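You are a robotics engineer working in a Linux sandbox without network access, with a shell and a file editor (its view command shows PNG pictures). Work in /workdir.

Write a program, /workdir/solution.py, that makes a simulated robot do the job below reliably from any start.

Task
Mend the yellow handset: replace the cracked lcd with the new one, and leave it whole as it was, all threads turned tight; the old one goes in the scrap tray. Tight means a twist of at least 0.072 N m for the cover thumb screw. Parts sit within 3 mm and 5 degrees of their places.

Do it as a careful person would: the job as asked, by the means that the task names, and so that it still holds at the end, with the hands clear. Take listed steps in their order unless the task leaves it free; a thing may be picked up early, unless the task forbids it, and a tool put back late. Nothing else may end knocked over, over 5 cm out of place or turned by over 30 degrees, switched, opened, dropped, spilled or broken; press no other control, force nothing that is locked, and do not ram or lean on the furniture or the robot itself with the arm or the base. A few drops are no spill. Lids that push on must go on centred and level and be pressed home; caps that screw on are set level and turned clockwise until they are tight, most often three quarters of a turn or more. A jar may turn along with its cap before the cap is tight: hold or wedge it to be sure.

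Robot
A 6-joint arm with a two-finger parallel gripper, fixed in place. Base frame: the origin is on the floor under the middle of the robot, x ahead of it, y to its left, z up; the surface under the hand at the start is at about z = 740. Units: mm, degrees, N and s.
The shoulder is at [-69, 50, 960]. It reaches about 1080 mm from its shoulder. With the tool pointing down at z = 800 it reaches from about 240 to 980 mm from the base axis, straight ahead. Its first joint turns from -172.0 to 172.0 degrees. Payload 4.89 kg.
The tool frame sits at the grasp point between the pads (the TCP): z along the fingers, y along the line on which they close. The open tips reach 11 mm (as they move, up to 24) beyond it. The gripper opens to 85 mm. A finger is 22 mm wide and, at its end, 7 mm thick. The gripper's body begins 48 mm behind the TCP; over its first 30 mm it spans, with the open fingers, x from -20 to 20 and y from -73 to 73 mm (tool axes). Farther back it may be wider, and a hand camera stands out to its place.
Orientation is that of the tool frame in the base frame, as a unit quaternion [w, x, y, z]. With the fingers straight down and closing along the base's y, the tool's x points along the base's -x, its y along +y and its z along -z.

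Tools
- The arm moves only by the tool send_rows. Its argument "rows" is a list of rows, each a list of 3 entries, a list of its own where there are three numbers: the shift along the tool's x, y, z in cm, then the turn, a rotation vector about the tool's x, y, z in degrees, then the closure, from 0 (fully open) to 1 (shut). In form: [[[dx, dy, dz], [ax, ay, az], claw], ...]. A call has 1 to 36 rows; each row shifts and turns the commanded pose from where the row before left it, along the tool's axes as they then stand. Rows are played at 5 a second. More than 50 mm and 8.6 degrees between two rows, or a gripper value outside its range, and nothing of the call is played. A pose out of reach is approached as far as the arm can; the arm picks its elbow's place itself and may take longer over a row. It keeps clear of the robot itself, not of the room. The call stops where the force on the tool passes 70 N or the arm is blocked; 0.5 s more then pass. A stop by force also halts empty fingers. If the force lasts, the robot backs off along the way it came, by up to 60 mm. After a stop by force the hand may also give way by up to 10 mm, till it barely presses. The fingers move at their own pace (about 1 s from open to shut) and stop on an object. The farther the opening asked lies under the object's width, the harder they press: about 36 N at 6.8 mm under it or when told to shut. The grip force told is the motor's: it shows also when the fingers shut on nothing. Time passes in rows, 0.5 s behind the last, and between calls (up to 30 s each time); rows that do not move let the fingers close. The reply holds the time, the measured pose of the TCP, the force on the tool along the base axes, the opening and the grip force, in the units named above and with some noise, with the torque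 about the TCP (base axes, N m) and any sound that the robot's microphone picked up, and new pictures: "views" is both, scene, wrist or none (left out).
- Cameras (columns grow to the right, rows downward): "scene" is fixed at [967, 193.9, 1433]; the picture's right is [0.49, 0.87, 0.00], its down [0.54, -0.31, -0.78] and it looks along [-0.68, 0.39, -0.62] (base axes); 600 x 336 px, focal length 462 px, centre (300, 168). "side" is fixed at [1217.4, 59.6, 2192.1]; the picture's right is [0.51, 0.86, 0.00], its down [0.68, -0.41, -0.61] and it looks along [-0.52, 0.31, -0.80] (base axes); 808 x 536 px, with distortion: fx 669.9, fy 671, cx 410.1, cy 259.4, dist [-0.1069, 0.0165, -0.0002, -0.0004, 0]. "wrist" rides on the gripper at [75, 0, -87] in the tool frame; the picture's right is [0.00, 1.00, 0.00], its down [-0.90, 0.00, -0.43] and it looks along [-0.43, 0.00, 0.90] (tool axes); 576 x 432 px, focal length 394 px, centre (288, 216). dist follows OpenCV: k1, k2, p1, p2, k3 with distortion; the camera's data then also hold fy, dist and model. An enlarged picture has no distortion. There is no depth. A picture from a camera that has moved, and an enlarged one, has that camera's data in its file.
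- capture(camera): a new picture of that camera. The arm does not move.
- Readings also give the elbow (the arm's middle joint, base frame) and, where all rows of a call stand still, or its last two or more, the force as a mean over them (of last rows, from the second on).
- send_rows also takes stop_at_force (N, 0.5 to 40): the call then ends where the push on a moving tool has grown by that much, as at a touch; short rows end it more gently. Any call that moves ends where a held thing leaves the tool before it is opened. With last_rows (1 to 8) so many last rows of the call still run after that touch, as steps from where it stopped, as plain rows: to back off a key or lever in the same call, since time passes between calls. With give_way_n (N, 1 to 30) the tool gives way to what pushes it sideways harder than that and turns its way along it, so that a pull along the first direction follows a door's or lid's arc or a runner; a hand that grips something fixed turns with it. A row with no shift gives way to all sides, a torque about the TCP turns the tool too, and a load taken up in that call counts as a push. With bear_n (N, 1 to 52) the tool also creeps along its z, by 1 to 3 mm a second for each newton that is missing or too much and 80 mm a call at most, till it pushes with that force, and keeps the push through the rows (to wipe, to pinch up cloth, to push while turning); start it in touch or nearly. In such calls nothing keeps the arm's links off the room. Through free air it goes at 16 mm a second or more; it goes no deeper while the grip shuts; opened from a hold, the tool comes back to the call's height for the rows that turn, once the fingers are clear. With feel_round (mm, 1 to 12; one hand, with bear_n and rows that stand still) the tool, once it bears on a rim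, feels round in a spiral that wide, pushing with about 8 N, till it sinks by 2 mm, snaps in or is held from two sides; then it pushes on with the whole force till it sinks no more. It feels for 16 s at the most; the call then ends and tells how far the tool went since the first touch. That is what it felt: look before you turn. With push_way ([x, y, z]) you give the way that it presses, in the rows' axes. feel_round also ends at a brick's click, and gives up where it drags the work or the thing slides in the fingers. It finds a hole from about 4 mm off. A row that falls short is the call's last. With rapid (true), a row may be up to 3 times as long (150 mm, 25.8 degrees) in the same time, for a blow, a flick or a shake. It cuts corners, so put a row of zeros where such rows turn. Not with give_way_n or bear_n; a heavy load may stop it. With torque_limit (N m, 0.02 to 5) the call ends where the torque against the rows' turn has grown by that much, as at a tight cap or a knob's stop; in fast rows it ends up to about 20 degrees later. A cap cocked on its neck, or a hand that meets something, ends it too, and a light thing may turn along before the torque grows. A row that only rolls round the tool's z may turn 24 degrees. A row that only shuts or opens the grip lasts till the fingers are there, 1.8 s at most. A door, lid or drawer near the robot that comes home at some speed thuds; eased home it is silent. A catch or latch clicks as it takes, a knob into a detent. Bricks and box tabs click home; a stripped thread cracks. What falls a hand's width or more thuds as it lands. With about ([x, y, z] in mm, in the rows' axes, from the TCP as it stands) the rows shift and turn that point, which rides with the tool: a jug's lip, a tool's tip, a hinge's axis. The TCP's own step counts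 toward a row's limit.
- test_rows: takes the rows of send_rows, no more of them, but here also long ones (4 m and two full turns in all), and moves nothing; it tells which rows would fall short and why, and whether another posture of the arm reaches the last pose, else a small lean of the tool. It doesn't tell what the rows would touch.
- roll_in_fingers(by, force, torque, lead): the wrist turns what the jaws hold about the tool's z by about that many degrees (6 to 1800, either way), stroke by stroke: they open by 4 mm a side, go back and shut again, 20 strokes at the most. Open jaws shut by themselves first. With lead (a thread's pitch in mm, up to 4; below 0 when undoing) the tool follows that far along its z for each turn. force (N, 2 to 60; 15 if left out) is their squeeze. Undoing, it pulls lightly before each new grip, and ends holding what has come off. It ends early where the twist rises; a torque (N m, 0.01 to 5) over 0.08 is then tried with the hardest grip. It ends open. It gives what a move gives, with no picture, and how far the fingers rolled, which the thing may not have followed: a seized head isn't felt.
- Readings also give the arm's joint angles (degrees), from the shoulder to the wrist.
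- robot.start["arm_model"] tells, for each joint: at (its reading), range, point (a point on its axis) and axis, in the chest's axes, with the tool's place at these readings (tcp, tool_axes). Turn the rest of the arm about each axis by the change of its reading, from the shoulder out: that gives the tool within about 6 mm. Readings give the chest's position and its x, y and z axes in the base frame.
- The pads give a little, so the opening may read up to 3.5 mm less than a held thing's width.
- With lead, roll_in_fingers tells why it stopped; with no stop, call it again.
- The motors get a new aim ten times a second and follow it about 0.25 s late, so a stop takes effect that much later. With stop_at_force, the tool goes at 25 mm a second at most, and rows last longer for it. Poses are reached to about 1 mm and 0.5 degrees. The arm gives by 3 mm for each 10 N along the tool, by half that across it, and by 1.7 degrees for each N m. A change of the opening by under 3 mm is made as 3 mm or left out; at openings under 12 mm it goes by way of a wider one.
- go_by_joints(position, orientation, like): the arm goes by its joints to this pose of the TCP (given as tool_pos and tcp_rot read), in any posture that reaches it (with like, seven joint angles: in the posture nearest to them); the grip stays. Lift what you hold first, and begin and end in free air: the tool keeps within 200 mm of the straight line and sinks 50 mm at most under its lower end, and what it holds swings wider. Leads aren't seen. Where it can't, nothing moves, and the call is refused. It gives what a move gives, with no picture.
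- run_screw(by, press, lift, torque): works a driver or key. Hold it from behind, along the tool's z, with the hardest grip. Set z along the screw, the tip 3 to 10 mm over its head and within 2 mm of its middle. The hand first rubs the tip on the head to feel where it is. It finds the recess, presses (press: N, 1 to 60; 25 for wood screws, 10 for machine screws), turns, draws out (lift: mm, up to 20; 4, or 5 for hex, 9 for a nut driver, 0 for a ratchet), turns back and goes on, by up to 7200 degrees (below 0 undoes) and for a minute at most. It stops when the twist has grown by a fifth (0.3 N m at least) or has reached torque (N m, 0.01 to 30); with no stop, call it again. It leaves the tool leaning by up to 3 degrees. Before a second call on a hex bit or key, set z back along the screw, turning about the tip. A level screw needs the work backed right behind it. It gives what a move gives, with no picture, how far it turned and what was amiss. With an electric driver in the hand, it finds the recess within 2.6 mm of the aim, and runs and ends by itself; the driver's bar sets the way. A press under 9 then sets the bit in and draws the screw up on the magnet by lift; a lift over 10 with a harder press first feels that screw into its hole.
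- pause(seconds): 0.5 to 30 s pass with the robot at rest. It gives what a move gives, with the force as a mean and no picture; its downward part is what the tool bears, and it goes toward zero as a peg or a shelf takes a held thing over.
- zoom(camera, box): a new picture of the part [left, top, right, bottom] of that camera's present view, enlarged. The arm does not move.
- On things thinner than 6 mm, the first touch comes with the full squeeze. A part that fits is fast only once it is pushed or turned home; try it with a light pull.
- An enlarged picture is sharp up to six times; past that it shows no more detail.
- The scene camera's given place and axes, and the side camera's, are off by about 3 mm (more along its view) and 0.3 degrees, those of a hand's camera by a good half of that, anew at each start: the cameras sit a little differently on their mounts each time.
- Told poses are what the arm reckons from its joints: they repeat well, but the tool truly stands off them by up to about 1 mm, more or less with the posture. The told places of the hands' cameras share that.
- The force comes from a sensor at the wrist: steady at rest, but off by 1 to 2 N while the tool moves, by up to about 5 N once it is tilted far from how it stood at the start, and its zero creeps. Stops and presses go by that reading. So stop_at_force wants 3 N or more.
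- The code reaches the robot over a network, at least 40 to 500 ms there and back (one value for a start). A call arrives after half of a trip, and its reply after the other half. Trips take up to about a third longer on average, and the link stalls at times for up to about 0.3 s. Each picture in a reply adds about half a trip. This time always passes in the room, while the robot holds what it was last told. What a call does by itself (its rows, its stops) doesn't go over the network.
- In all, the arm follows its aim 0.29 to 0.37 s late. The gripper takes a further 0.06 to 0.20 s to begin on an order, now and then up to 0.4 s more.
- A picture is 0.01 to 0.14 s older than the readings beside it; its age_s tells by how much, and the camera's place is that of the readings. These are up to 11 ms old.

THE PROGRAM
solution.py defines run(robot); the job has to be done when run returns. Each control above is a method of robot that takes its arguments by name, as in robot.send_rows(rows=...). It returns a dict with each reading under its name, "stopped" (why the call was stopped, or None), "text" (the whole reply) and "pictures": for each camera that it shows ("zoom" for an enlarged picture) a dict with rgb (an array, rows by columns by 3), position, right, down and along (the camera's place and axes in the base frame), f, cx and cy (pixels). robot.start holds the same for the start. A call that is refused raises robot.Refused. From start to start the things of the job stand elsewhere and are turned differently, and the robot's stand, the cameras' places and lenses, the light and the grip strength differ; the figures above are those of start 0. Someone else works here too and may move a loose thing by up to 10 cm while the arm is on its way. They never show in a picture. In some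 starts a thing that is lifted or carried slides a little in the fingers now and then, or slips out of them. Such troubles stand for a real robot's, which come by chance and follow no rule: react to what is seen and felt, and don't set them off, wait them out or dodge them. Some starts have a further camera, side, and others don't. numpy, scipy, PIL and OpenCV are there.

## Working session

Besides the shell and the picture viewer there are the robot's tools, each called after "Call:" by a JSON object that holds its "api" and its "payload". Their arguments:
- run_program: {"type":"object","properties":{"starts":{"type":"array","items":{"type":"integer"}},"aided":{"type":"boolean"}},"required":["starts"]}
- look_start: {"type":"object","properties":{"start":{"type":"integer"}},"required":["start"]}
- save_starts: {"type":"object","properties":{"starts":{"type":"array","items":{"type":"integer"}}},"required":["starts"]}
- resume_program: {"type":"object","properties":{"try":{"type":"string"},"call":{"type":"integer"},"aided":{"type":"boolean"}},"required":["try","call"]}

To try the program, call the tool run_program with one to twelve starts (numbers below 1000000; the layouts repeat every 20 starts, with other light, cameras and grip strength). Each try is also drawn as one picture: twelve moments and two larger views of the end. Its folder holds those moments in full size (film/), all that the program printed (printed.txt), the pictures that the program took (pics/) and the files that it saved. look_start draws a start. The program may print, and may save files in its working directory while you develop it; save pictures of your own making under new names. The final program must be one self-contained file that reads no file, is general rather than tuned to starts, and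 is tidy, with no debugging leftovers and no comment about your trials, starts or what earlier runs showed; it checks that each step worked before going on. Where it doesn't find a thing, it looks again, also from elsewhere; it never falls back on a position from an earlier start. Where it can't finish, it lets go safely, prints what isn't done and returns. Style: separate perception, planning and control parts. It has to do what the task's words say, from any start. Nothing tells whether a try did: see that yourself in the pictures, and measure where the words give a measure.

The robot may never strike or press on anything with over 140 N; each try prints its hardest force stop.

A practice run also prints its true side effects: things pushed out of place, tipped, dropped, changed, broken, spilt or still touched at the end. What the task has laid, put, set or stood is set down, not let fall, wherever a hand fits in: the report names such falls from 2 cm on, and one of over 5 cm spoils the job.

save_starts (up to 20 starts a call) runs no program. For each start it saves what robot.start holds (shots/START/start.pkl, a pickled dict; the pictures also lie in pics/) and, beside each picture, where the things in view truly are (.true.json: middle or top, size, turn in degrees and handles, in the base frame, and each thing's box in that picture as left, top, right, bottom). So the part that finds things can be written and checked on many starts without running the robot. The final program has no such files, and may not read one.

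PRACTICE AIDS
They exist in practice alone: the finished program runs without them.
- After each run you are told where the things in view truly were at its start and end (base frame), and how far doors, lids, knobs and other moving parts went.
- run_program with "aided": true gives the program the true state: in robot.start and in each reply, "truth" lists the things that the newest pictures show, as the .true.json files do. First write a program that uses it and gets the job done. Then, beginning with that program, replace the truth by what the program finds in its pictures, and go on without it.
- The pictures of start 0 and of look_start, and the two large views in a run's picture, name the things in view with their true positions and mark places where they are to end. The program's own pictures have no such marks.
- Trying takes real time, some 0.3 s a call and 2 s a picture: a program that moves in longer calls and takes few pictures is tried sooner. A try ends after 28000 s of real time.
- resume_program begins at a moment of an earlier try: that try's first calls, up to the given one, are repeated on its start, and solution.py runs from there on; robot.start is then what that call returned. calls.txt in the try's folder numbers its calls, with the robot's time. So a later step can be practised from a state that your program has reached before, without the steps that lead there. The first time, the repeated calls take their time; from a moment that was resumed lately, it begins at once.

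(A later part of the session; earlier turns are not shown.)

```bash
cd /workdir; cat dev/src/c_perception.py
```

```text
# ======================================================================================
# Perception
# ======================================================================================

Fit = namedtuple("Fit", "pose support seen")

# How far a fit may stray from its first guess: three shifts, three turns in the thing's frame.
LYING_FLAT = (20, 20, 0.3, 0.2, 0.2, 20)
ANY_POSE = (20, 20, 20, 30, 30, 20)


def chroma(rgb):
    logs = np.log(rgb + 8.0)
    return logs[..., [0, 2]] - logs[..., [1]]


def table_tint(rgb):
    """The table's colour, as ratios to green, in a picture that shows much of it."""
    soft = cv2.blur(rgb, (5, 5))[::3, ::3].reshape(-1, 3).astype(np.float32)
    tints = chroma(soft[soft[:, 1] > 50])
    tint = np.array([0.08, -0.21])
    for radius in (0.12, 0.1, 0.07, 0.05, 0.04):
        near = np.linalg.norm(tints - tint, axis=1) < radius
        if near.any():
            tint = np.median(tints[near], axis=0)
    return tint


def camera_pose(picture):
    pose = shift(*picture["position"])
    axes = np.array([picture["right"], picture["down"], picture["along"]], float).T
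    pose[:3, :3] = Rotation.from_matrix(axes).as_matrix()
    return pose


class View:
    """A picture, balanced so that the table is grey, with the camera that took it."""

    def __init__(self, picture, pose, tint):
        self.pose, self.tint = pose, tint
        self.focal = np.array([picture["f"], picture.get("fy") or picture["f"]])
        self.centre = np.array([picture["cx"], picture["cy"]]) - 0.5
        dist = picture.get("dist")
        self.radial = (0, 0, 0) if dist is None else (dist[0], dist[1], dist[4])
        gains = np.exp(-np.array([tint[0], 0, tint[1]]))
        balanced = (picture["rgb"] + 8.0) * gains - 8.0
        self.rgb = cv2.GaussianBlur(balanced.clip(0).astype(np.float32), (0, 0), 0.8)
        self.clear = np.zeros(self.rgb.shape[:2], np.uint8)
        self.clear[2:-2, 2:-2] = 1

    def project(self, points, camera=None):
        camera = self.pose if camera is None else camera
        local = (points - camera[:3, 3]) @ camera[:3, :3]
        flat = local[..., :2] / np.maximum(local[..., 2:], 1.0)
        r2 = np.minimum((flat ** 2).sum(-1, keepdims=True), 1.5)
        k1, k2, k3 = self.radial
        pixels = flat * (1 + r2 * (k1 + r2 * (k2 + r2 * k3))) * self.focal + self.centre
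        return pixels.clip(-3000, 3000)

    def hide_fingers(self, tool, gap):
        sections = finger_sections(gap)
        for side in (1, -1):
            rings = [lattice([-half - 1, half + 1], [side * (inner - 1.5), side * (outer + 3)], [z + 1])
                     for z, half, inner, outer in sections]
            for lower, upper in zip(rings, rings[1:]):
                pixels = self.project(apply(tool, np.r_[lower, upper]))
                cv2.fillConvexPoly(self.clear, cv2.convexHull(pixels.round().astype(np.int32)), 0)

    def sample(self, image, points, how=cv2.INTER_NEAREST):
        """The image at a two-dimensional array of points in the base frame; 0 outside."""
        return cv2.remap(image, self.project(points).astype(np.float32), None, how)

    @cached_property
    def colours(self):
        """The colour class of each pixel; 0 where the picture is hidden."""
        a, b = np.moveaxis(chroma(self.rgb), -1, 0)
        light = self.rgb[..., 1]
        tan = (np.hypot(a, b) < 0.085) & (self.clear > 0) & (light > 35)
        table = np.median(light[tan]) if tan.mean() > 0.02 else np.median(light)
        rules = [(self.clear == 0, 0),
                 ((a > 0.55) | ((a > 0.3) & (b > 0.05)), RED),
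                 ((b < -0.3) & (a > -0.15) & (a < 0.27) & (a < -0.4 * b), YELLOW),
                 ((a > 0.1) & (b < 0.05), ORANGE),
                 ((a < -0.18) & (b < 0.07), GREEN),
                 ((b > 0.38) & (a + b > -0.1), BLUE),
                 (a < -0.28, CYAN),
                 (tan & (light > 0.4 * table), TABLE),
                 (light < 0.55 * table, DARK),
                 ((b - a > 0.1) & (b < 0.38), GREY)]
        return np.select(*zip(*rules), OTHER).astype(np.uint16)


def search(view, thing, centre, radius, most=3, least=0.6):
    """Level poses within radius of centre (at its height) where the thing's colours match."""
    step = 2.0
    inner = int(radius / step)
    outer = inner + int((np.hypot(*thing.size[:2]) / 2 + 32) / step)
    ticks = np.arange(-outer, outer + 1) * step
    grid = lattice(ticks, ticks, [thing.face]).reshape(len(ticks), len(ticks), 3)
    from_above = view.sample(view.colours, grid + centre)
    window = np.arange(-inner, inner + 1) * step
    within = np.hypot(window[:, None], window) <= radius
    found = []
    for yaw in range(0, 360, 6):
        frame = level(centre, yaw)
        turning = cv2.getRotationMatrix2D((outer, outer), -yaw, 1.0)
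        colours = cv2.warpAffine(from_above, turning, from_above.shape, flags=cv2.INTER_NEAREST)
        score = 0.0
        for classes, rectangles in thing.patches:
            sums = cv2.integral((colours & classes > 0).astype(np.uint8))
            hits = area = 0
            for bounds in rectangles:
                x0, x1, y0, y1 = np.round(np.array(bounds) / step).astype(int) + (0, 1, 0, 1)
                at = [[sums[outer - inner + x:outer + inner + x + 1, outer - inner + y:outer + inner + y + 1]
                       for y in (y0, y1)] for x in (x0, x1)]
                hits = hits + at[1][1] - at[1][0] - at[0][1] + at[0][0]
                area += (x1 - x0) * (y1 - y0)
            score = score + np.log(hits.astype(np.float32) / area + 0.01)
        score = np.exp(score / len(thing.patches)) * within
        for _ in range(most):
            i, j = np.unravel_index(score.argmax(), score.shape)
            found.append((score[i, j], frame @ shift(window[i], window[j])))
            score[max(0, i - 15):i + 15, max(0, j - 15):j + 15] = 0
    best, apart = [], 0.7 * thing.size[0]
    for score, pose in sorted(found, key=lambda entry: -entry[0]):
        if score >= least and all(np.linalg.norm(place_of(pose) - place_of(p)) > apart for p in best):
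            best.append(pose)
    return best[:most]


def match_edges(view, edges, pose, reach):
    """Seek the edges within reach of where the pose puts them.

    Returns the model points that were found, their pixels, the directions across them (scaled
    to give mm), and the number of points that the view could have shown.
    """
    points = apply(pose, edges.points)
    normals = edges.normals @ pose[:3, :3].T
    rays = view.pose[:3, 3] - points
    height = rays @ pose[:3, 2]
    wall_seen = edges.walls * (rays * normals).sum(1) / np.maximum(height, 1.0)
    offsets = np.linspace(-reach - 1, reach + 1, 61)
    lines = points[:, None] + offsets[:, None] * normals[:, None]
    usable = (view.sample(view.clear, lines).min(1) > 0) & (height > 0) & (wall_seen < 0.35)

    profiles = (view.sample(view.rgb, lines, cv2.INTER_LINEAR) * edges.mixes[:, None]).sum(-1)
    pixels = view.project(points)
    along = view.project(points + np.cross(pose[:3, 2], normals)) - pixels
    across = np.c_[along[:, 1], -along[:, 0]] / (np.linalg.norm(along, axis=1, keepdims=True) + 1e-9)
    scale = ((view.project(points + normals) - pixels) * across).sum(1)
    usable &= np.abs(scale) > 0.2
    if not usable.any():
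        return points[:0], pixels[:0], pixels[:0], 0

    spacing = offsets[1] - offsets[0]
    span = int(np.clip(round(1.0 / np.median(np.abs(scale[usable])) / spacing), 1, 12))
    drops = profiles[:, :-2 * span] - profiles[:, 2 * span:]
    drops = cv2.blur(drops, (span | 1, 1))
    middle = offsets[span:-span]
    peaks = np.zeros(drops.shape, bool)
    peaks[:, 1:-1] = (drops[:, 1:-1] >= drops[:, :-2]) & (drops[:, 1:-1] > drops[:, 2:])
    merit = np.sqrt(drops.clip(0)) * peaks * np.exp(-0.5 * (middle / reach) ** 2)
    rows, best = np.arange(len(points)), merit.argmax(1).clip(1, len(middle) - 2)
    before, peak, after = (drops[rows, best + i] for i in (-1, 0, 1))
    offset = middle[best] + 0.5 * spacing * (before - after) / np.minimum(before - 2 * peak + after, -1e-6)
    found = usable & (merit.max(1) > 0) & (peak > 4.0)
    targets = view.project(points[found] + offset[found, None] * normals[found])
    return edges.points[found], targets, across[found] / scale[found, None], int(usable.sum())


def least_misses(misses, state, sigma, noise):
    """Robust Gauss-Newton steps on misses(state), with a prior of width sigma about zero."""
    for _ in range(4):
        miss = misses(state)
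        slopes = np.array([misses(state + 0.01 * unit) - miss for unit in np.eye(len(state))]).T / 0.01
        weights = (noise * (1 + (miss / noise) ** 2)) ** -2
        normal = slopes.T @ (slopes * weights[:, None]) + np.diag(sigma ** -2)
        state = state - np.linalg.solve(normal, slopes.T @ (weights * miss) + state / sigma ** 2)
    return state


def edge_misses(views, matches, pose, correction=np.eye(4)):
    return np.concatenate([
        ((view.project(apply(pose, points), view.pose @ correction) - targets) * across).sum(1)
        for view, (points, targets, across, _) in zip(views, matches)])


def fit(thing, guess, views, slack, reaches=(5, 4, 3, 2, 1.2, 0.8)):
    """Fit a thing's edges to the views. The support is the share of the edges in sight that
    were found where they belong; seen is the share of all its edges that were in sight."""
    state = np.zeros(6)
    for reach in reaches:
        matches = [match_edges(view, thing.edges, guess @ nudge(state), reach) for view in views]
        state = least_misses(lambda step: edge_misses(views, matches, guess @ nudge(step)),
                             state, np.array(slack, float), 0.4 * reach)
    pose = guess @ nudge(state)
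    in_sight = sum(match[3] for match in matches)
    pixel = np.concatenate([np.linalg.norm(match[2], axis=1) for match in matches])
    agreeing = (np.abs(edge_misses(views, matches, pose)) < np.maximum(0.5, 0.8 * pixel)).sum()
    return Fit(pose, agreeing / max(in_sight, 1), in_sight / len(views) / len(thing.edges.points))


def calibrate(thing, guess, poses, views):
    """From a level thing's poses as each view saw it, find its true pose and the correction
    of the hand camera's told place that makes the views agree. The guess gives its height."""
    matches = [match_edges(view, thing.edges, pose, 0.8) for view, pose in zip(views, poses)]
    sigma = np.array([20, 20, 0.05, 0.03, 0.03, 20, 2, 2, 3, 0.2, 0.2, 0.2])
    state = np.zeros(12)
    for noise in (10, 3, 1, 0.3):
        state = least_misses(
            lambda step: edge_misses(views, matches, guess @ nudge(step[:6]), nudge(step[6:])),
            state, sigma, noise)
    return guess @ nudge(state[:6]), nudge(state[6:])


def merit(found):
    return found.support * min(1.0, found.seen / 0.35)


def best_fit(thing, guesses, views, slack):
    """The best of the fits from several guesses, or None if none of them is convincing."""
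    if thing is COVER:
        guesses = [guess @ spin(z=turn) for guess in guesses for turn in (0, 180)]
    found = max((fit(thing, guess, views, slack) for guess in guesses), key=merit, default=None)
    return found if found is not None and merit(found) > 0.6 else None


def offset(thing, pose, other):
    """How far the thing's corners lie apart in two poses, at most: sideways and in height."""
    apart = apply(pose, thing.corners) - apply(other, thing.corners)
    return np.hypot(apart[:, 0], apart[:, 1]).max(), np.abs(apart[:, 2]).max()


class Cameras:
    """Takes pictures and turns them into views."""

    def __init__(self, robot, arm):
        self.robot, self.arm = robot, arm
        pictures = robot.start["pictures"]
        self.fixed = [name for name in pictures if name != "wrist"]
        self.tints = {}
        self.mount = inv(arm.tool) @ camera_pose(pictures["wrist"])
        self.correction = np.eye(4)

    def view(self, camera="wrist"):
        picture = self.robot.capture(camera=camera)["pictures"][camera]
        told = camera_pose(picture)
        tint = self.tints[camera] if camera in self.tints else table_tint(picture["rgb"])
        if camera != "wrist":
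            return View(picture, told, tint)
        view = View(picture, told @ self.correction, tint)
        view.hide_fingers(told @ inv(self.mount), self.arm.gap)
        return view

    def keep_tint(self, view):
        """Balance all later hand pictures like this one, which shows plenty of table."""
        self.tints["wrist"] = view.tint

    def tool_of(self, view):
        return view.pose @ inv(self.mount @ self.correction)
```

```bash
cd /workdir; cat dev/src/d_planning.py dev/src/e_control.py
```

```text
# ======================================================================================
# Planning
# ======================================================================================

HEADROOM = 8.0      # between what is carried and what it passes over
HOVER = 30.0        # from where the hand makes its last approach

Grip = namedtuple("Grip", "tool width opening")     # the tool's pose in the thing's frame


class Kinematics:
    """Tells which poses the arm reaches in its present posture, and with which joint angles."""

    def __init__(self, start, tool):
        model = start["arm_model"]
        chest = np.array(start["chest axes"], float)
        self.points = np.array(model["point"]) @ chest + start["chest position"]
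        self.axes = np.array(model["axis"]) @ chest
        self.home, self.tool = np.array(model["at"], float), tool
        margins = np.array([3, 3, -1, 8, 3, 3, 5])
        self.low, self.high = np.array(model["range"], float).T + [margins, -margins]

    def bearing(self, tool):
        x, y, _ = place_of(tool) - self.points[0]
        return np.degrees(np.arctan2(y, x))

    def forward(self, joints):
        """The tool's pose, and the points and axes of the joints."""
        motion, points, axes = np.eye(4), [], []
        for point, axis, angle in zip(self.points, self.axes, joints - self.home):
            points.append(apply(motion, point))
            axes.append(motion[:3, :3] @ axis)
            motion = motion @ shift(*point) @ spin(*(axis * angle)) @ shift(*-point)
        return motion @ self.tool, np.array(points), np.array(axes)

    def solve(self, tool):
        lever = 300.0
        joints = self.home.copy()
        swing = wrap(self.bearing(tool) - self.bearing(self.tool))
        joints[[0, 6]] += swing, swing - yaw_of(tool) + yaw_of(self.tool)
        for _ in range(20):
            pose, points, axes = self.forward(joints)
            error = np.r_[place_of(tool) - place_of(pose), lever * np.radians(turn_of(tool @ inv(pose)))]
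            if np.linalg.norm(error) < 0.5:
                joints[6] = wrap(joints[6])
                return joints if np.all((joints > self.low) & (joints < self.high)) else None
            slopes = np.c_[np.cross(axes, place_of(pose) - points), lever * axes].T
            step = np.degrees(slopes.T @ np.linalg.solve(slopes @ slopes.T + 25 * np.eye(6), error))
            joints += step / max(1.0, np.abs(step).max() / 20)
        return None

    def reaches(self, *tools):
        return all(self.solve(tool) is not None for tool in tools)

    def with_roll(self, point, roll):
        """The tool straight down at a point, with its last joint at the given angle."""
        for yaw in (0, 180):
            joints = self.solve(level(point, yaw) @ DOWN)
            if joints is not None:
                return level(point, yaw + joints[6] - roll) @ DOWN
        raise Failure("a place that has to be worked at is out of reach")


def hand_points(*gaps):
    """Points that fill the fingers at these gaps and cover the underside of the hand."""
    points = [lattice([-20, 0, 20], np.linspace(-73, 73, 15), [-48])]
    for gap in gaps:
        sections = finger_sections(gap)
        for height in (0, 3, 6, 10, 15, 20, 26, 32, 38, 45, 52):
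            z = sections[0, 0] - height
            half, inner, outer = (np.interp(-z, -sections[:, 0], column) for column in sections.T[1:])
            ys = np.linspace(inner, outer, 3)
            points.append(lattice(np.linspace(-half, half, 7), np.r_[ys, -ys], [z]))
    return np.concatenate(points)


def usual_grip(thing, turn, along=0.0):
    width = thing.size[1]
    tool = shift(along, 0, thing.bite + tip_reach(width)) @ spin(z=turn) @ DOWN
    return Grip(tool, width, width + 11)


def grip_choices(thing, to_seat):
    """Ways to take a flat thing by two opposite sides, each with a cost. Those to_seat leave
    the fingers room in the handset."""
    length, width, height = thing.size
    turns = (0, 180) if to_seat or length > 70 else (0, 90, 180, 270)
    alongs = (0, -4, 4) if to_seat else (0, -4, 4, -8, 8, -13, 13, -18, 18)
    pitches = (0,) if to_seat else (0, -10, 10, -20, 20, -30, 30)
    bites = {thing.bite} | {b for b in (-4, -2, 0.7, 1.5, 2.5) if b > thing.bite or not to_seat}
    pad = lattice(np.arange(-10.5, 11), [0], np.arange(0.25, 16, 0.5))
    for turn, along, pitch, bite in itertools.product(turns, alongs, pitches, bites):
        across, side = (width, length) if turn % 180 == 0 else (length, width)
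        tips = shift(along, 0, bite) @ spin(y=pitch)
        x, _, z = apply(tips, pad).T
        contact = 0.5 * np.sum((np.abs(x) < side / 2) & (z > 0) & (z < min(height, 11)))
        if contact < 40:
            continue
        cost = 0.3 * abs(along) + 0.2 * abs(pitch) + 0.3 * abs(bite - thing.bite) \
            + 0.15 * max(0, 90 - contact) + (2 if turn % 180 else 0)
        tool = spin(z=turn) @ tips @ shift(z=tip_reach(across)) @ DOWN
        yield cost, Grip(tool, across, across + 11)
        yield cost + 3, Grip(tool, across, across + 6)


class Bench:
    """What is known of the workplace, and the plans that follow from it."""

    CELL = 4.0
    XS, YS = np.arange(-400, 401, CELL), np.arange(-320, 121, CELL)

    def __init__(self, kinematics, handset):
        self.kinematics, self.handset = kinematics, handset
        self.poses = {thing: self.seat(thing) for thing in (COVER, CHASSIS, BOARD, OLD_LCD)}
        self.screws = {post: self.handset @ shift(post, 0, COVER_TOP) for post in POSTS}
        self.cells = apply(handset, lattice(self.XS, self.YS, [0])).reshape(len(self.XS), -1, 3)
        self.bare = np.zeros(self.cells.shape[:2], bool)

    @property
    def table(self):
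        return self.handset[2, 3]

    def seat(self, thing):
        return self.handset @ shift(*thing.seat)

    def in_seat(self, thing, pose, sideways=1.6, height=1.6):
        apart = offset(thing, pose, self.seat(thing))
        return apart[0] < sideways and apart[1] < height

    def within_workplace(self, pose):
        """The things of this job lie neither on the leaflet nor in the next workplace."""
        x, y, _ = place_of(inv(self.handset) @ pose)
        return abs(x) < 440 and -330 < y < 250

    def note_bare_table(self, view):
        self.bare |= view.sample(view.colours, self.cells) == TABLE

    def note_obstacle(self, pose, radius):
        self.bare &= np.linalg.norm(self.cells[..., :2] - pose[:2, 3], axis=-1) > radius

    def solids(self, without=None):
        """All known obstacles, as frames with a box in each."""
        found = [(self.handset, box) for box in JIG_BOXES]
        found += [(self.handset, (x - 3.5, x + 3.5, -3.5, 3.5, 0, POST_TOP)) for x in POSTS]
        found += [(pose, (-7.5, 7.5, -7.5, 7.5, 0, SCREW_HEAD_HEIGHT)) for pose in self.screws.values()]
        return found + [(pose, box) for thing, pose in self.poses.items() if thing is not without
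                        for box in thing.solids]

    def room(self, points, without=None):
        """How much room the points have to the sides; negative if they run into something."""
        if points[:, 2].min() < self.table + 0.3:
            return -1.0
        least = np.inf
        for frame, box in self.solids(without):
            local = apply(inv(frame), points)
            low, high = np.array(box[::2]), np.array(box[1::2])
            outside = np.maximum(low - local, local - high)[local[:, 2] < high[2] + 0.5]
            least = min(least, outside[:, :2].max(1).min(initial=np.inf))
        return least

    def ceiling(self, start, end, radius, without=None):
        """The height of the tallest thing near the straight way between two poses."""
        way = np.linspace(place_of(start), place_of(end), 25)
        top = self.table + 15
        for frame, box in self.solids(without):
            local = apply(inv(frame), way)[:, :2]
            if np.maximum(box[0:4:2] - local, local - box[1:4:2]).max(1).min() < radius:
                top = max(top, apply(frame, lattice(box[:2], box[2:4], box[4:]))[:, 2].max())
        return top

    def plan_grip(self, thing, pose, yaw, to_seat=False):
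        """The best grip on a thing for a hand that now has this yaw, or None."""
        def effort(grip):
            tool = pose @ grip.tool
            return 0.1 * tilt_of(tool) + 0.005 * abs(wrap(yaw_of(tool) - yaw))

        def feasible(grip):
            tool = pose @ grip.tool
            needed = [tool, tool @ shift(z=-HOVER)] + [self.seat(thing) @ grip.tool] * to_seat
            return tilt_of(tool) < 38 and self.kinematics.reaches(*needed)

        if self.in_seat(thing, pose, 3.0, 3.5):
            choices = [(0, usual_grip(thing, turn)) for turn in (0, 180)]
        else:
            choices, hands = [], {}
            for cost, grip in grip_choices(thing, to_seat):
                gaps = grip.width, grip.opening
                if gaps not in hands:
                    hands[gaps] = hand_points(*gaps)
                room = self.room(apply(pose @ grip.tool, hands[gaps]), without=thing)
                if room > 1.0:
                    choices.append((cost + 2 * max(0.0, 4 - room), grip))
        choices.sort(key=lambda choice: choice[0] + effort(choice[1]))
        return next((grip for _, grip in choices if feasible(grip)), None)

    def plan_spot(self, thing, held, near):
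        """A free, level place near a pose for a thing that is held so in the tool's frame."""
        taken = cv2.morphologyEx((~self.bare).astype(np.uint8), cv2.MORPH_OPEN, np.ones((3, 3)))
        for frame, (x0, x1, y0, y1, _, _) in self.solids(without=thing):
            x, y, _ = np.moveaxis(apply(inv(frame), self.cells), -1, 0)
            taken |= (x > x0 - 12) & (x < x1 + 12) & (y > y0 - 12) & (y < y1 + 12)
        margins = (12, 26) if thing.size[0] > 70 else (26, 26)
        extent = [int((size + 2 * margin) / self.CELL) | 1 for size, margin in zip(thing.size, margins)]
        free = cv2.dilate(taken, np.ones(extent, np.uint8), borderValue=1) == 0
        points = self.cells[free]
        distances = np.linalg.norm(points - place_of(near), axis=1)
        yaws = sorted((yaw_of(self.handset) + turn for turn in (0, 180)),
                      key=lambda yaw: abs(wrap(yaw - yaw_of(near))))
        for index, yaw in itertools.product(np.argsort(distances)[::4], yaws):
            spot = level(points[index], yaw)
            if self.kinematics.reaches(spot @ inv(held), raised(spot @ inv(held), 130)):
                return spot
        raise Failure(f"there is no free spot for the {thing.name}")

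    def plan_scrap_place(self, held, yaw):
        """Where in the tray the held LCD goes; it leans only if the tray is hard to reach."""
        tray, hand = self.poses[TRAY], hand_points(40, 52)
        shifts = sorted(itertools.product((0, -10, 10, -20, 20), repeat=2), key=lambda s: np.hypot(*s))
        turns = sorted((0, 90, 180, 270), key=lambda turn: abs(wrap(yaw_of(tray) + turn - yaw)))
        outward = spin(z=self.kinematics.bearing(tray))
        for lean, (x, y), turn in itertools.product((0, 6, 12, 18), shifts, turns):
            place = shift(*apply(tray, (x, y, TRAY_FLOOR))) @ outward @ spin(y=-lean) \
                @ inv(outward) @ spin(z=yaw_of(tray) + turn)
            points = np.r_[apply(place, OLD_LCD.corners), apply(place @ inv(held), hand)]
            lift = self.table + TRAY_FLOOR - points[:, 2].min()
            tool = raised(place, lift) @ inv(held)
            if self.room(points + (0, 0, lift + 1), without=OLD_LCD) > 4 \
                    and self.kinematics.reaches(tool, raised(tool, 60)):
                return raised(place, lift)
        raise Failure("there is no place in the scrap tray that the hand can reach")


def plan_look(kinematics, point, height, yaw, sideways=0.0):
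    """A tool pose from which the hand camera has the point in the middle of its picture,
    with a yaw as near to the given one as the arm allows."""
    for above, turn in itertools.product((height, 0.8 * height), (0, 30, -30, 60, -60, 90, -90, 135, -135, 180)):
        ahead = 75 - 0.45 * (above + 87)
        tool = level(point, yaw + turn) @ shift(ahead, sideways, above) @ DOWN
        if kinematics.reaches(tool):
            return tool
    return None


# ======================================================================================
# Control
# ======================================================================================

# Paces, in mm a row.
BRISK, STEADY, SLOW, CREEP = 45.0, 20.0, 4.0, 1.0


class Dropped(Setback):
    """What the fingers held has left them."""


class Arm:
    """Moves the arm by rows. These are relative, so it keeps track of the pose it has asked for."""

    def __init__(self, robot):
        self.robot = robot
        self.note(robot.start)
        self.kinematics = Kinematics(robot.start, self.tool)
        self.aim = self.tool.copy()
        self.claw = 1 - min(self.gap, FULL_GAP) / FULL_GAP
        self.holding = None     # the width of what is in the fingers

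    def note(self, reply):
        w, x, y, z = reply["tcp_rot"]
        self.tool = shift(*reply["tool_pos"])
        self.tool[:3, :3] = Rotation.from_quat([x, y, z, w]).as_matrix()
        self.gap, self.joints = reply["finger_gap"], np.array(reply["joint angles"])
        self.force, self.torque = np.array(reply["wrist_force"]), np.array(reply["torque"])
        return reply["stopped"] if "stopped" in reply else None

    def follow(self, poses, **options):
        """Play a row to each pose in turn; returns why the arm stopped, if it did."""
        for first in range(0, len(poses), 36):
            way = [self.aim] + poses[first:first + 36]
            steps = [inv(a) @ b for a, b in zip(way, way[1:])]
            rows = [[(place_of(step) / 10).tolist(), turn_of(step).tolist(), self.claw] for step in steps]
            stopped = self.note(self.robot.send_rows(rows=rows, **options))
            self.aim = way[-1]
            if stopped:
                self.aim = self.tool.copy()
            if self.holding and self.gap < self.holding - 4:
                self.holding = None
                raise Dropped("it slipped out of the fingers")
            if stopped:
                return stopped
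        return None

    def way_to(self, target, pace, start=None):
        """Poses along the straight way, turning the way round that the last joint allows."""
        start = self.aim if start is None else start
        turn = wrap(yaw_of(target) - yaw_of(start))
        if abs(turn) > 3:
            here, there = self.kinematics.solve(start), self.kinematics.solve(target)
            if there is None:
                raise Setback("a pose is out of reach")
            change = there - (self.joints if here is None else here)
            turn += 360 * round((change[0] - change[6] - turn) / 360)
        lean = turn_of(inv(start) @ spin(z=-turn) @ target)
        move = place_of(target) - place_of(start)
        count = int(max(np.linalg.norm(move) / pace, (abs(turn) + np.linalg.norm(lean)) / 8.4)) + 1
        bearing = shift(*-place_of(start)) @ start
        return [shift(*(place_of(start) + share * move)) @ spin(z=share * turn) @ bearing @ spin(*(share * lean))
                for share in np.arange(1, count + 1) / count]

    def go(self, *targets, pace=BRISK):
        """Go through free air to each target in turn, and make sure of arriving."""
        for _ in range(3):
            way = [self.aim]
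            for target in targets:
                way += self.way_to(target, pace, way[-1])
            stopped = self.follow(way[1:])
            if stopped:
                raise Setback(f"the arm was stopped on its way ({stopped})")
            miss = inv(self.tool) @ self.aim
            if np.linalg.norm(place_of(miss)) < 2.0 and np.linalg.norm(turn_of(miss)) < 0.8:
                return
            self.aim, targets = self.tool.copy(), targets[-1:]
        raise Setback("the arm does not get to where it is sent")

    def settle(self, target):
        """Go to a pose close by, and take out what the joints' friction leaves of the way."""
        self.go(target, pace=SLOW * 2)
        for _ in range(3):
            miss = place_of(target) - place_of(self.tool)
            twist = wrap(yaw_of(target) - yaw_of(self.tool))
            if np.hypot(*miss[:2]) < 0.35 and abs(twist) < 0.3:
                return
            self.follow([shift(*(place_of(self.aim) + 0.8 * miss)) @ spin(z=0.8 * twist)
                         @ shift(*-place_of(self.aim)) @ self.aim])

    def feel(self, move, force, creep=6.0):
        """Shift by a vector, the last part of it at a creep. True if something was touched."""
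        length = np.linalg.norm(move)
        start, unit = self.aim, np.array(move) / length
        middle = shift(*(unit * max(0.0, length - creep))) @ start
        way = self.way_to(middle, SLOW) + self.way_to(shift(*move) @ start, CREEP, middle)
        if not self.follow(way, stop_at_force=force):
            return False
        on_line = shift(*(unit * ((place_of(self.tool) - place_of(start)) @ unit))) @ start
        if np.linalg.norm(place_of(on_line) - place_of(self.tool)) < 2.5:
            self.aim = on_line
        return True

    def lower_to(self, height, force, creep=6.0):
        return self.feel((0, 0, min(height - self.aim[2, 3], -0.5)), force, creep)

    def rise(self, height, pace=STEADY):
        self.go(raised(self.aim, height), pace=pace)

    def jaws(self, gap):
        self.holding = None
        self.claw = float(np.clip(1 - gap / FULL_GAP, 0, 1))
        self.follow([self.aim])

    def grasp(self, width, squeeze):
        """Shut the fingers to squeeze mm under a thing's width. True if they found it."""
        self.jaws(width - squeeze)
        if width - 2.5 < self.gap < width + 2.5:
            self.holding = width
        return self.holding is not None

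    def roll(self, angle, per_row=23.0, **options):
        """Turn about the tool's axis, clockwise seen from above. Returns the angle turned."""
        before, start = self.joints[6], self.aim
        count = int(abs(angle) / per_row) + 1
        if self.follow([start @ spin(z=angle * (i + 1) / count) for i in range(count)], **options):
            self.aim = start @ spin(z=wrap(yaw_of(start) - yaw_of(self.tool)))
        return self.joints[6] - before

    def resting_twist(self):
        """The mean torque about the vertical while the arm stands still."""
        readings = []
        for _ in range(3):
            self.note(self.robot.pause(seconds=0.5))
            readings.append(self.torque[2])
        return float(np.mean(readings))
```

```bash
cd /workdir; cat dev/src/f_job.py; cat dev/debug.py
```

```text
# ======================================================================================
# The job
# ======================================================================================

NOMINAL_TABLE = 740.0
FITTINGS = (TRAY, SHORT_REST, LONG_REST, STAND)     # these always stand flat on the table
SURVEY_POINTS = ((-120, -30), (170, -10), (0, -130), (-220, 60), (290, 40), (0, 110), (200, -160), (-200, -160))

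SCREW_GRIP = 1.5 + tip_reach(SCREW_HEAD_WIDTH)      # of the TCP over the underside of the head
SCREW_OPENING = 25.0
ROLL_LIMIT = 165.0
TIGHT = 0.085       # N m, still left once the wrist has come to rest


class Hands:
    """Finding, picking up and setting down: the skills that the steps of the job share."""

    def __init__(self, robot):
        self.arm = Arm(robot)
        self.kinematics = self.arm.kinematics
        self.cameras = Cameras(robot, self.arm)
        self.bench = None
        self.load = None    # the thing in the fingers, and its pose in the tool's frame

    # ---- getting about

    def lowest_point(self, tool):
        points = hand_points(self.arm.gap)
        if self.load:
            points = np.r_[points, apply(self.load[1], self.load[0].corners)]
        return apply(tool, points)[:, 2].min()

    def travel(self, target, pace=None):
        """Go to a pose, over everything that stands along the way."""
        start, thing = self.arm.aim, self.load[0] if self.load else None
        radius = 80 if thing is None or thing.size[0] > 70 else 50
        floor = self.bench.ceiling(start, target, radius, thing) + (HEADROOM if self.arm.holding else 20)
        ends = [raised(pose, max(0.0, floor - self.lowest_point(pose))) for pose in (start, target)]
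        self.arm.go(*ends, target, pace=pace or (STEADY if self.arm.holding else BRISK))

    def clear_above(self, tool):
        """The pose straight above this one at which the hand and its load pass over all near it."""
        floor = self.bench.ceiling(tool, tool, 80, self.load[0] if self.load else None) + HEADROOM
        return raised(tool, max(10.0, floor - self.lowest_point(tool)))

    def look_at(self, point, height, yaw=None, sideways=0.0):
        yaw = yaw_of(self.arm.aim) if yaw is None else yaw
        tool = plan_look(self.kinematics, point, height, yaw, sideways)
        if tool is None:
            return None
        if not self.arm.holding:
            self.arm.claw = 0.0
        self.travel(tool)
        return self.cameras.view()

    def along_handset(self):
        """The yaw along the handset that leaves the last joint the most room."""
        def roll(yaw):
            joints = self.kinematics.solve(level(apply(self.bench.handset, (0, 0, 100)), yaw) @ DOWN)
            return np.inf if joints is None else abs(joints[6]) + (yaw != yaws[0]) * 120
        yaws = [yaw_of(self.bench.handset) + turn for turn in (0, 180)]
        return min(yaws, key=roll)

    # ---- finding

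    def spot_things(self, view, things, centre, radius):
        """Note roughly where those of the things lie that the view shows."""
        found = []
        for thing in things:
            for pose in search(view, thing, (*centre[:2], self.bench.table), radius):
                if thing in FITTINGS:
                    checked = best_fit(thing, [pose], [view], LYING_FLAT)
                    pose = checked and checked.pose
                if pose is not None and self.bench.within_workplace(pose):
                    self.bench.poses[thing] = pose
                    found.append(thing)
                    break
        return found

    def survey(self, wanted, least=1):
        """Look over the bench from above, from one place after another, till the wanted
        things are seen."""
        missing = set(wanted)
        for count, (x, y) in enumerate(SURVEY_POINTS):
            if count >= least and not missing:
                break
            point = apply(self.bench.handset, (x, y, 0))
            view = self.look_at(point, 280, self.along_handset())
            if view is not None:
                self.bench.note_bare_table(view)
                unknown = {thing for thing in FITTINGS if thing not in self.bench.poses}
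                missing -= set(self.spot_things(view, missing | unknown, point, 300))
        return missing

    def measure(self, thing, guess):
        """Look closely for a thing at or near the guess; its pose, or None."""
        yaw = min((yaw_of(guess) + turn for turn in (0, 180)),
                  key=lambda yaw: abs(wrap(yaw - self.along_handset())))
        if thing in (STAND, TRAY):
            yaw = self.along_handset()
        first = self.look_at(apply(guess, (0, 0, thing.face)), 105, yaw)
        if first is None:
            return None
        found = fit(thing, guess, [first], ANY_POSE)
        if merit(found) > 0.8 and max(offset(thing, found.pose, guess)) < 2.5:
            return fit(thing, guess, [first], LYING_FLAT).pose
        for rough in search(first, thing, place_of(guess), 130, least=0.4):
            views = [self.look_at(apply(rough, (0, 0, thing.face)), 105, yaw, side) for side in (-45, 45)]
            views = [view for view in views if view is not None]
            found = best_fit(thing, self.stereo_guesses(thing, rough, views), views, ANY_POSE)
            if found is not None:
                self.spot_neighbours(views, found.pose, thing)
                return self.flattened(thing, found.pose, views)
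        return None

    def stereo_guesses(self, thing, rough, views):
        """First guesses for a thing that may lie higher than was thought, or aslant."""
        guesses = []
        for height, view in itertools.product((0, 7, 14, 22, 32, 42), views):
            centre = (*place_of(rough)[:2], self.bench.table + height)
            guesses += search(view, thing, centre, 30, most=1, least=0.3)
        return guesses

    def flattened(self, thing, pose, views):
        """A thing that is found as good as flat on the table is taken to be just that."""
        flat = level((*place_of(pose)[:2], self.bench.table), yaw_of(pose))
        if offset(thing, pose, flat)[1] < 1.5:
            return fit(thing, flat, views, LYING_FLAT).pose
        return pose

    def spot_neighbours(self, views, pose, beside):
        """Measure the loose things next to a thing anew, as they may be in the fingers' way."""
        centre = (*place_of(pose)[:2], self.bench.table)
        for thing in (SHORT_REST, STAND, TRAY):
            known = self.bench.poses.get(thing)
            if thing is beside:
                continue
            guesses = [guess for view in views for guess in search(view, thing, centre, 100, least=0.45)]
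            if known is not None and np.linalg.norm(place_of(known) - centre) < 100:
                guesses.append(known)
            found = best_fit(thing, guesses, views, LYING_FLAT)
            if found is not None:
                self.bench.poses[thing] = found.pose

    def locate(self, thing):
        """Where a thing is now: it is sought where it was last seen, then all over the bench."""
        for _ in range(3):
            if thing in self.bench.poses:
                pose = self.measure(thing, self.bench.poses[thing])
                if pose is not None:
                    self.bench.poses[thing] = pose
                    return pose
                del self.bench.poses[thing]
            self.survey([thing])
        raise Failure(f"the {thing.name} is not to be found")

    def confirm(self, thing):
        """One more look from where the hand is, since loose things may get moved."""
        found = fit(thing, self.bench.poses[thing], [self.cameras.view()], LYING_FLAT)
        if found.support < 0.55 or offset(thing, found.pose, self.bench.poses[thing])[0] > 4:
            raise Setback(f"the {thing.name} is no longer where it was")
        self.bench.poses[thing] = found.pose
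        return found.pose

    # ---- picking up and setting down

    def pick(self, thing, grip):
        arm = self.arm
        arm.claw = 1 - grip.opening / FULL_GAP
        self.travel(self.bench.poses[thing] @ grip.tool @ shift(z=-HOVER))
        tool = self.confirm(thing) @ grip.tool
        arm.settle(tool @ shift(z=-14))
        approach = tool[:3, 2]
        arm.feel(approach * ((place_of(tool) - place_of(arm.tool)) @ approach), force=4)
        if (place_of(tool) - place_of(arm.tool)) @ approach > 2.0:
            raise Setback(f"the fingers met something on their way to the {thing.name}")
        if not arm.grasp(grip.width, squeeze=6):
            raise Setback(f"the fingers did not get hold of the {thing.name}")
        self.load = thing, inv(arm.tool) @ self.bench.poses[thing]
        if arm.feel((0, 0, max(12.0, self.clear_above(arm.aim)[2, 3] - arm.aim[2, 3])), force=15, creep=0):
            raise Setback(f"the {thing.name} is caught")
        self.check_load()

    def check_load(self):
        """See how the thing lies in the fingers now; returns its pose in the tool's frame."""
        thing, held = self.load
        view = self.cameras.view()
        tool = self.cameras.tool_of(view)
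        slack = (10, 0.5, 5, 0.5, 15, 0.5) if abs(held[1, 1]) > 0.7 else (0.5, 10, 5, 15, 0.5, 0.5)
        found = fit(thing, tool @ held, [view], slack)
        if found.support < 0.75:
            slid = [tool @ shift(x, 0, z) @ spin(y=pitch) @ held
                    for x, z, pitch in itertools.product((0, -6, 6), (0, 4), (0, -10, 10))]
            found = max((fit(thing, guess, [view], slack) for guess in slid), key=merit)
        if found.support > 0.55:
            self.load = thing, inv(tool) @ found.pose
        return self.load[1]

    def let_go(self):
        """Open the fingers, note where the thing stays behind, and draw the hand away."""
        arm = self.arm
        if self.load:
            self.bench.poses[self.load[0]] = arm.tool @ self.load[1]
        self.load = None
        arm.jaws(min(FULL_GAP, arm.gap + 11))
        arm.go(arm.aim @ shift(z=-HOVER), pace=STEADY / 2)

    def set_down(self, place, floor):
        """Lower the load at a place till it, or the fingers, rest on a floor of that height."""
        arm = self.arm
        self.travel(self.clear_above(place @ inv(self.load[1])))
        tool = place @ inv(self.check_load())
        tool = raised(tool, floor - self.lowest_point(tool))
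        arm.go(raised(tool, arm.aim[2, 3] - tool[2, 3]), pace=STEADY)
        arm.lower_to(tool[2, 3] - 3.5, force=3.5, creep=9)
        if arm.tool[2, 3] > tool[2, 3] + 2.8:
            arm.rise(20)
            return False
        self.let_go()
        return True

    def lay_on_table(self):
        thing = self.load[0]
        for _ in range(4):
            spot = self.bench.plan_spot(thing, self.load[1], self.arm.tool @ self.load[1])
            if self.set_down(spot, self.bench.table):
                self.bench.poses[thing] = level((*place_of(self.bench.poses[thing])[:2], self.bench.table),
                                                yaw_of(self.bench.poses[thing]))
                return
            self.bench.note_obstacle(spot, thing.size[0] / 2)
        raise Failure(f"the {thing.name} cannot be set down")

    def move_to_table(self, thing):
        grip = self.bench.plan_grip(thing, self.bench.poses[thing], yaw_of(self.arm.aim))
        if grip is None:
            raise Setback(f"there is no room for the fingers at the {thing.name}")
        self.pick(thing, grip)
        self.lay_on_table()


class Repair(Hands):
    """The steps of the job. Each one looks first, so that it can be begun again."""

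    def __init__(self, robot):
        super().__init__(robot)
        self.holes = {}     # for each post, the hole of the stand that holds its screw

    def steps(self):
        yield "finding the handset", self.find_handset
        yield "looking over the bench", self.look_over_bench
        for post in POSTS:
            yield "taking out a thumb screw", lambda: self.take_out_screw(post)
        for thing in (COVER, CHASSIS, BOARD):
            yield f"taking off the {thing.name}", lambda: self.lay_aside(thing)
        yield "scrapping the old LCD", self.scrap_old_lcd
        for thing in (NEW_LCD, BOARD, CHASSIS, COVER):
            yield f"fitting the {thing.name}", lambda: self.put_in(thing)
        for post in POSTS:
            yield "putting in a thumb screw", lambda: self.put_in_screw(post)

    # ---- before the work

    def handset_candidates(self):
        """Places where the cameras see something like the back cover; pictures of it are among them."""
        centre = (300, 450, NOMINAL_TABLE + COVER.seat[2])
        for camera in self.cameras.fixed + ["wrist"]:
            yield from search(self.cameras.view(camera), COVER, centre, 650, least=0.5)
        for bearing in range(0, 121, 30):
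            point = apply(spin(z=bearing), (680, 0, centre[2]))
            self.arm.go(plan_look(self.kinematics, point, 300, bearing))
            yield from search(self.cameras.view(), COVER, point, 300, least=0.5)

    def find_handset(self):
        arm = self.arm
        arm.claw = 0.0
        arm.rise(max(0.0, NOMINAL_TABLE + 310 - arm.aim[2, 3]))
        for rough in self.handset_candidates():
            high = plan_look(self.kinematics, place_of(rough), 280, self.kinematics.bearing(rough))
            if high is None:
                continue
            arm.go(high)
            view = self.cameras.view()
            found = best_fit(COVER, search(view, COVER, place_of(rough), 80), [view], LYING_FLAT)
            if found is not None:
                self.cameras.keep_tint(view)
                return self.measure_handset(found.pose)
        raise Setback("the handset is not to be seen")

    def measure_handset(self, cover):
        """Feel the cover's height and see it from three sides, which also sets the camera right."""
        arm = self.arm
        self.cameras.correction = np.eye(4)
        arm.claw = 0.0
        views, poses = [], []
        for roll in (90, 0, -90):
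            arm.go(self.kinematics.with_roll(apply(cover, (0, 0, 110)), roll))
            views.append(self.cameras.view())
            found = best_fit(COVER, search(views[-1], COVER, place_of(cover), 20), views[-1:], (20, 20, 4, 0.3, 0.3, 20))
            if found is None:
                raise Setback("the back cover cannot be measured")
            poses.append(found.pose)
        arm.claw = 1 - 15 / FULL_GAP
        arm.go(raised(arm.aim, -60))
        if not arm.lower_to(cover[2, 3] + COVER.size[2] + 14, force=3.5, creep=20):
            raise Setback("the back cover is not at the height where it was seen")
        underside = arm.tool[2, 3] - tip_reach(arm.gap) - COVER.size[2]
        arm.rise(40)
        guess = level((*place_of(poses[0])[:2], underside), yaw_of(poses[0]))
        cover, self.cameras.correction = calibrate(COVER, guess, poses, views)
        handset = level(place_of(cover), yaw_of(cover)) @ inv(shift(*COVER.seat))
        self.bench = Bench(self.kinematics, handset)

    def look_over_bench(self):
        """Find the loose things; a new LCD that lies in the way is put down on its own."""
        self.survey([TRAY, NEW_LCD], least=3)
        pose = self.locate(NEW_LCD)
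        if self.bench.room(apply(pose, NEW_LCD.corners * (1.5, 1.5, 0) + (0, 0, 1)), NEW_LCD) < 5 \
                or pose[2, 3] > self.bench.table + 1:
            self.move_to_table(NEW_LCD)

    # ---- the layers of the handset

    def lay_aside(self, thing):
        pose = self.locate(thing)
        x, y, z = np.abs(apply(inv(self.bench.handset) @ pose, thing.corners)).T
        if z.min() > 1.5 or tilt_of(pose) > 2 or np.maximum(x - 88, y - 42).min() < 15:
            self.move_to_table(thing)

    def scrap_old_lcd(self):
        tray = self.locate(TRAY)
        grip = self.bench.plan_grip(OLD_LCD, self.locate(OLD_LCD), self.along_handset())
        if grip is None:
            raise Setback("there is no room for the fingers at the old LCD")
        self.pick(OLD_LCD, grip)
        place = self.bench.plan_scrap_place(self.load[1], yaw_of(self.arm.tool @ self.load[1]))
        if not self.set_down(place, self.bench.table + TRAY_FLOOR):
            raise Setback("the old LCD met something above the tray's floor")

    def put_in(self, thing):
        arm, seat = self.arm, self.bench.seat(thing)
        pose = self.locate(thing)
        if self.bench.in_seat(thing, pose):
            return
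        grip = self.bench.plan_grip(thing, pose, self.along_handset(), to_seat=True)
        if grip is None:
            self.move_to_table(thing)
            raise Setback(f"the {thing.name} had to be laid flat first")
        self.pick(thing, grip)
        self.travel(self.clear_above(seat @ inv(self.load[1])))
        tool = seat @ inv(self.check_load())
        start = max(10.0, self.bench.table + POST_TOP + 4 - seat[2, 3]) if thing is not NEW_LCD else 10.0
        for x, y in ((0, 0), (1, 0), (-1, 0), (0, 1), (0, -1)):
            arm.settle(seat @ shift(x, y, start) @ inv(seat) @ tool)
            arm.lower_to(tool[2, 3] - 1.5, force=7, creep=start + 2)
            if arm.tool[2, 3] < tool[2, 3] + 1.3:
                break
        self.let_go()
        if not self.bench.in_seat(thing, self.locate(thing)):
            raise Setback(f"the {thing.name} is not down in its seat")

    # ---- the thumb screws

    def screw_tool(self, head, roll):
        """The tool's pose for gripping a screw whose head has its underside at this point."""
        return self.kinematics.with_roll(head + (0, 0, SCREW_GRIP), roll)

    def grip_screw(self):
        if not self.arm.grasp(SCREW_HEAD_WIDTH, squeeze=8):
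            raise Setback("the fingers did not get hold of the screw")

    def reach_screw(self, head, roll):
        arm, tool = self.arm, self.screw_tool(head, roll)
        arm.claw = 1 - SCREW_OPENING / FULL_GAP
        self.travel(raised(tool, HOVER))
        arm.settle(raised(tool, 12))
        if arm.lower_to(tool[2, 3], force=4):
            raise Setback("the fingers met something on their way to the screw")

    def insert_screw(self, head, roll):
        """Carry the held screw to a hole and feel it in till its head is down at this point."""
        arm, tool = self.arm, self.screw_tool(head, roll)
        self.travel(raised(tool, SCREW_SHANK + 14))
        ring = [(radius * np.cos(angle), radius * np.sin(angle))
                for radius, count in ((0, 1), (1.2, 6), (2.4, 10))
                for angle in np.arange(count) * 2 * np.pi / count]
        for x, y in ring:
            arm.settle(shift(x, y, 9) @ tool)
            arm.lower_to(tool[2, 3] - 3, force=3.5, creep=12)
            if arm.tool[2, 3] < tool[2, 3] + 1.6:
                return
        raise Setback("the screw does not find its hole")

    def take_out_screw(self, post):
        arm = self.arm
        self.locate(STAND)
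        self.reach_screw(apply(self.bench.handset, (post, 0, COVER_TOP)), ROLL_LIMIT)
        for stroke in range(12):
            self.grip_screw()
            turned = arm.roll(-ROLL_LIMIT - arm.joints[6])
            if stroke >= 6:
                height = arm.aim[2, 3]
                if not arm.feel((0, 0, 3.5), force=4.5):
                    break
                arm.go(raised(arm.aim, height - arm.aim[2, 3]))
            arm.jaws(SCREW_OPENING)
            if stroke < 6:
                arm.rise(-turned / 360 * SCREW_PITCH)
            arm.roll(ROLL_LIMIT - arm.joints[6])
        else:
            raise Failure("a thumb screw does not come off its thread")
        del self.bench.screws[post]
        arm.rise(SCREW_SHANK + HEADROOM + 2, SLOW)
        hole = next(x for x in STAND_HOLES if x not in self.holes.values())
        head = apply(self.bench.poses[STAND], (hole, 0, STAND.size[2]))
        self.insert_screw(head, arm.joints[6].clip(-140, 140))
        self.holes[post], self.bench.screws[post] = hole, shift(*head)
        self.let_go()

    def put_in_screw(self, post):
        arm = self.arm
        stand = self.locate(STAND)
        self.reach_screw(apply(stand, (self.holes[post], 0, STAND.size[2])), -60)
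        self.grip_screw()
        arm.jaws(SCREW_OPENING)
        arm.roll(-90)
        self.grip_screw()
        del self.bench.screws[post]
        arm.rise(SCREW_SHANK + HEADROOM, SLOW)
        seated = apply(self.bench.handset, (post, 0, COVER_TOP))
        self.insert_screw(seated + (0, 0, SCREW_TRAVEL), -ROLL_LIMIT)
        self.bench.screws[post] = shift(*seated)
        for stroke in range(12):
            wanted = ROLL_LIMIT - arm.joints[6]
            turned = arm.roll(wanted, torque_limit=0.07)
            if turned < wanted - 5:
                break
            arm.jaws(SCREW_OPENING)
            arm.go(raised(arm.aim, max(-turned / 360 * SCREW_PITCH, seated[2] + SCREW_GRIP - arm.aim[2, 3])))
            arm.roll(-ROLL_LIMIT - arm.joints[6])
            self.grip_screw()
        else:
            raise Setback("the screw turns without getting tight")
        self.tighten()
        self.let_go()

    def tighten(self):
        arm = self.arm
        arm.jaws(SCREW_OPENING)
        arm.roll(-100 - arm.joints[6])
        idle = arm.resting_twist()
        self.grip_screw()
        firm = 0
        for _ in range(25):
            arm.roll(8)
            firm = firm + 1 if arm.torque[2] - idle >= TIGHT else 0
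            if firm == 2:
                return
        raise Setback("the screw does not get tight")

    # ---- when a step goes wrong

    def make_safe(self):
        """Get the fingers empty, by setting down what they hold, and clear of the work."""
        if self.load and self.arm.holding:
            self.lay_on_table()
            return
        if self.load:
            thing, held = self.load
            fallen = self.arm.tool @ held
            self.bench.poses[thing] = level((*place_of(fallen)[:2], self.bench.table), yaw_of(fallen))
            self.load = None
        self.arm.jaws(min(FULL_GAP, self.arm.gap + 11))
        self.arm.go(self.arm.aim @ shift(z=-HOVER), pace=STEADY / 2)

    def persist(self, name, step):
        for _ in range(5):
            try:
                return step()
            except Setback as trouble:
                print(f"While {name}: {trouble}.")
                self.make_safe()
        raise Failure("it went wrong five times")


def run(robot):
    repair = Repair(robot)
    for name, step in repair.steps():
        try:
            repair.persist(name, step)
        except (Failure, Setback, robot.Refused) as trouble:
            print(f"Not done, from {name} on: {trouble}.")
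            break
    else:
        print("The handset is mended.")
    repair.arm.rise(100)


# ---------------------------------------------------------------- development hooks
import pickle as _pk, builtins as _bi, traceback as _tb
np.set_printoptions(precision=2, suppress=True, linewidth=200)
_LOG = open('log.txt', 'w'); _S = {'n': 0, 't': 0, 'truth': {}}
def log(*a): _bi.print(f"[{_S['t']:6.1f} c{_S.get('calls',0)}]", *a, file=_LOG, flush=True)
def print(*a): _bi.print(f"[{_S['t']:.0f}]", *a); log('##', *a)
def _show(T):
    r = turn_of(spin(z=-yaw_of(T)) @ (T if T[2, 2] > 0 else T @ DOWN)); return f"{place_of(T)} y{yaw_of(T):.2f} t{r[0]:.1f},{r[1]:.1f}"
class _Robot:
    def __init__(s, r): s.r = r; s.start = r.start; s.Refused = r.Refused
    def __getattr__(s, k):
        f = getattr(s.r, k)
        def g(**kw):
            rep = f(**kw); _S['calls'] = _S.get('calls', 0) + 1; _S['t'] = rep.get('t', _S['t']); _S['rep'] = rep
            if 'tool_pos' in rep:
                ex = [l for l in rep['text'].split('\n') if not l.startswith(('t:', 'tool_pos', 'tcp_rot', 'wrist_force', 'torque:', 'finger_', 'elbow', 'chest', 'joint', 'mean force'))]
                log(f"    {k}{len(kw.get('rows', []))} { {a: b for a, b in kw.items() if a != 'rows'} or ''} p={rep['tool_pos']} j6={rep['joint angles'][6]} F={rep['wrist_force']} Tz={rep['torque'][2]} gap={rep['finger_gap']} ff={rep['finger_force']}", *ex)
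            return rep
        return g
_view = Cameras.view
def _v(self, camera='wrist'):
    v = _view(self, camera); _S['n'] += 1; rep = _S['rep']; pic = rep['pictures'][camera]; n = f"v{_S['n']:03d}"
    b = _S['job'].bench
    _pk.dump(dict(pic=pic, truth=rep.get('truth'), pose=v.pose, tint=v.tint, clear=np.packbits(v.clear), gap=self.arm.gap, tool=self.tool_of(v), mount=self.mount, corr=self.correction,
                  handset=b and b.handset, poses=b and {t.name: p for t, p in b.poses.items()}, load=_S['job'].load and (_S['job'].load[0].name, _S['job'].load[1])), open(n + '.pkl', 'wb'))
    for t in rep.get('truth') or []: _S['truth'][t['name']] = t
    v.name = n; log('  view', n, camera); return v
Cameras.view = _v
_NAMES = {'back cover': 'handset back cover', 'chassis': 'handset chassis', 'new LCD': 'new lcd', 'screw stand': 'screw stand', 'scrap tray': 'scrap tray', 'main board': 'main board', 'old LCD': 'cracked lcd'}
def _truth(thing):
    for k, t in _S['truth'].items():
        if _NAMES.get(thing.name, '?') in k: return f"truth {t.get('centre')} y{t.get('yaw')} t{t.get('tilt')}"
    return ''
_fit = fit
def fit(thing, guess, views, slack, *a, **k):
    f = _fit(thing, guess, views, slack, *a, **k)
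    log(f"      fit {thing.name} {[getattr(v,'name','') for v in views]} {_show(f.pose)} sup {f.support:.2f} seen {f.seen:.2f}"); return f
def _wrap(cls, name):
    f = getattr(cls, name)
    def g(self, *a, **k):
        d = lambda x: x.name if isinstance(x, Thing) else _show(x) if isinstance(x, np.ndarray) and x.shape == (4, 4) else f"Grip({_show(x.tool)} w{x.width} o{x.opening})" if isinstance(x, Grip) else str(x)[:60]
        log('>', name, *map(d, a)); r = f(self, *a, **k)
        if r is not None: log('<', name, d(r), _truth(a[0]) if a and isinstance(a[0], Thing) else '')
        return r
    setattr(cls, name, g)
for _n in 'survey locate confirm pick check_load set_down let_go measure_handset lay_aside scrap_old_lcd put_in take_out_screw put_in_screw insert_screw tighten make_safe'.split():
    if hasattr(Repair, _n): _wrap(Repair, _n)
for _n in 'plan_grip plan_spot plan_scrap_place'.split(): _wrap(Bench, _n)
_wrap(Arm, 'settle')
_init = Repair.__init__
def _i(self, robot): _S['job'] = self; _init(self, robot)
Repair.__init__ = _i
_run = run
def run(robot):
    try: _run(_Robot(robot))
    except Exception: log(_tb.format_exc()); raise
```

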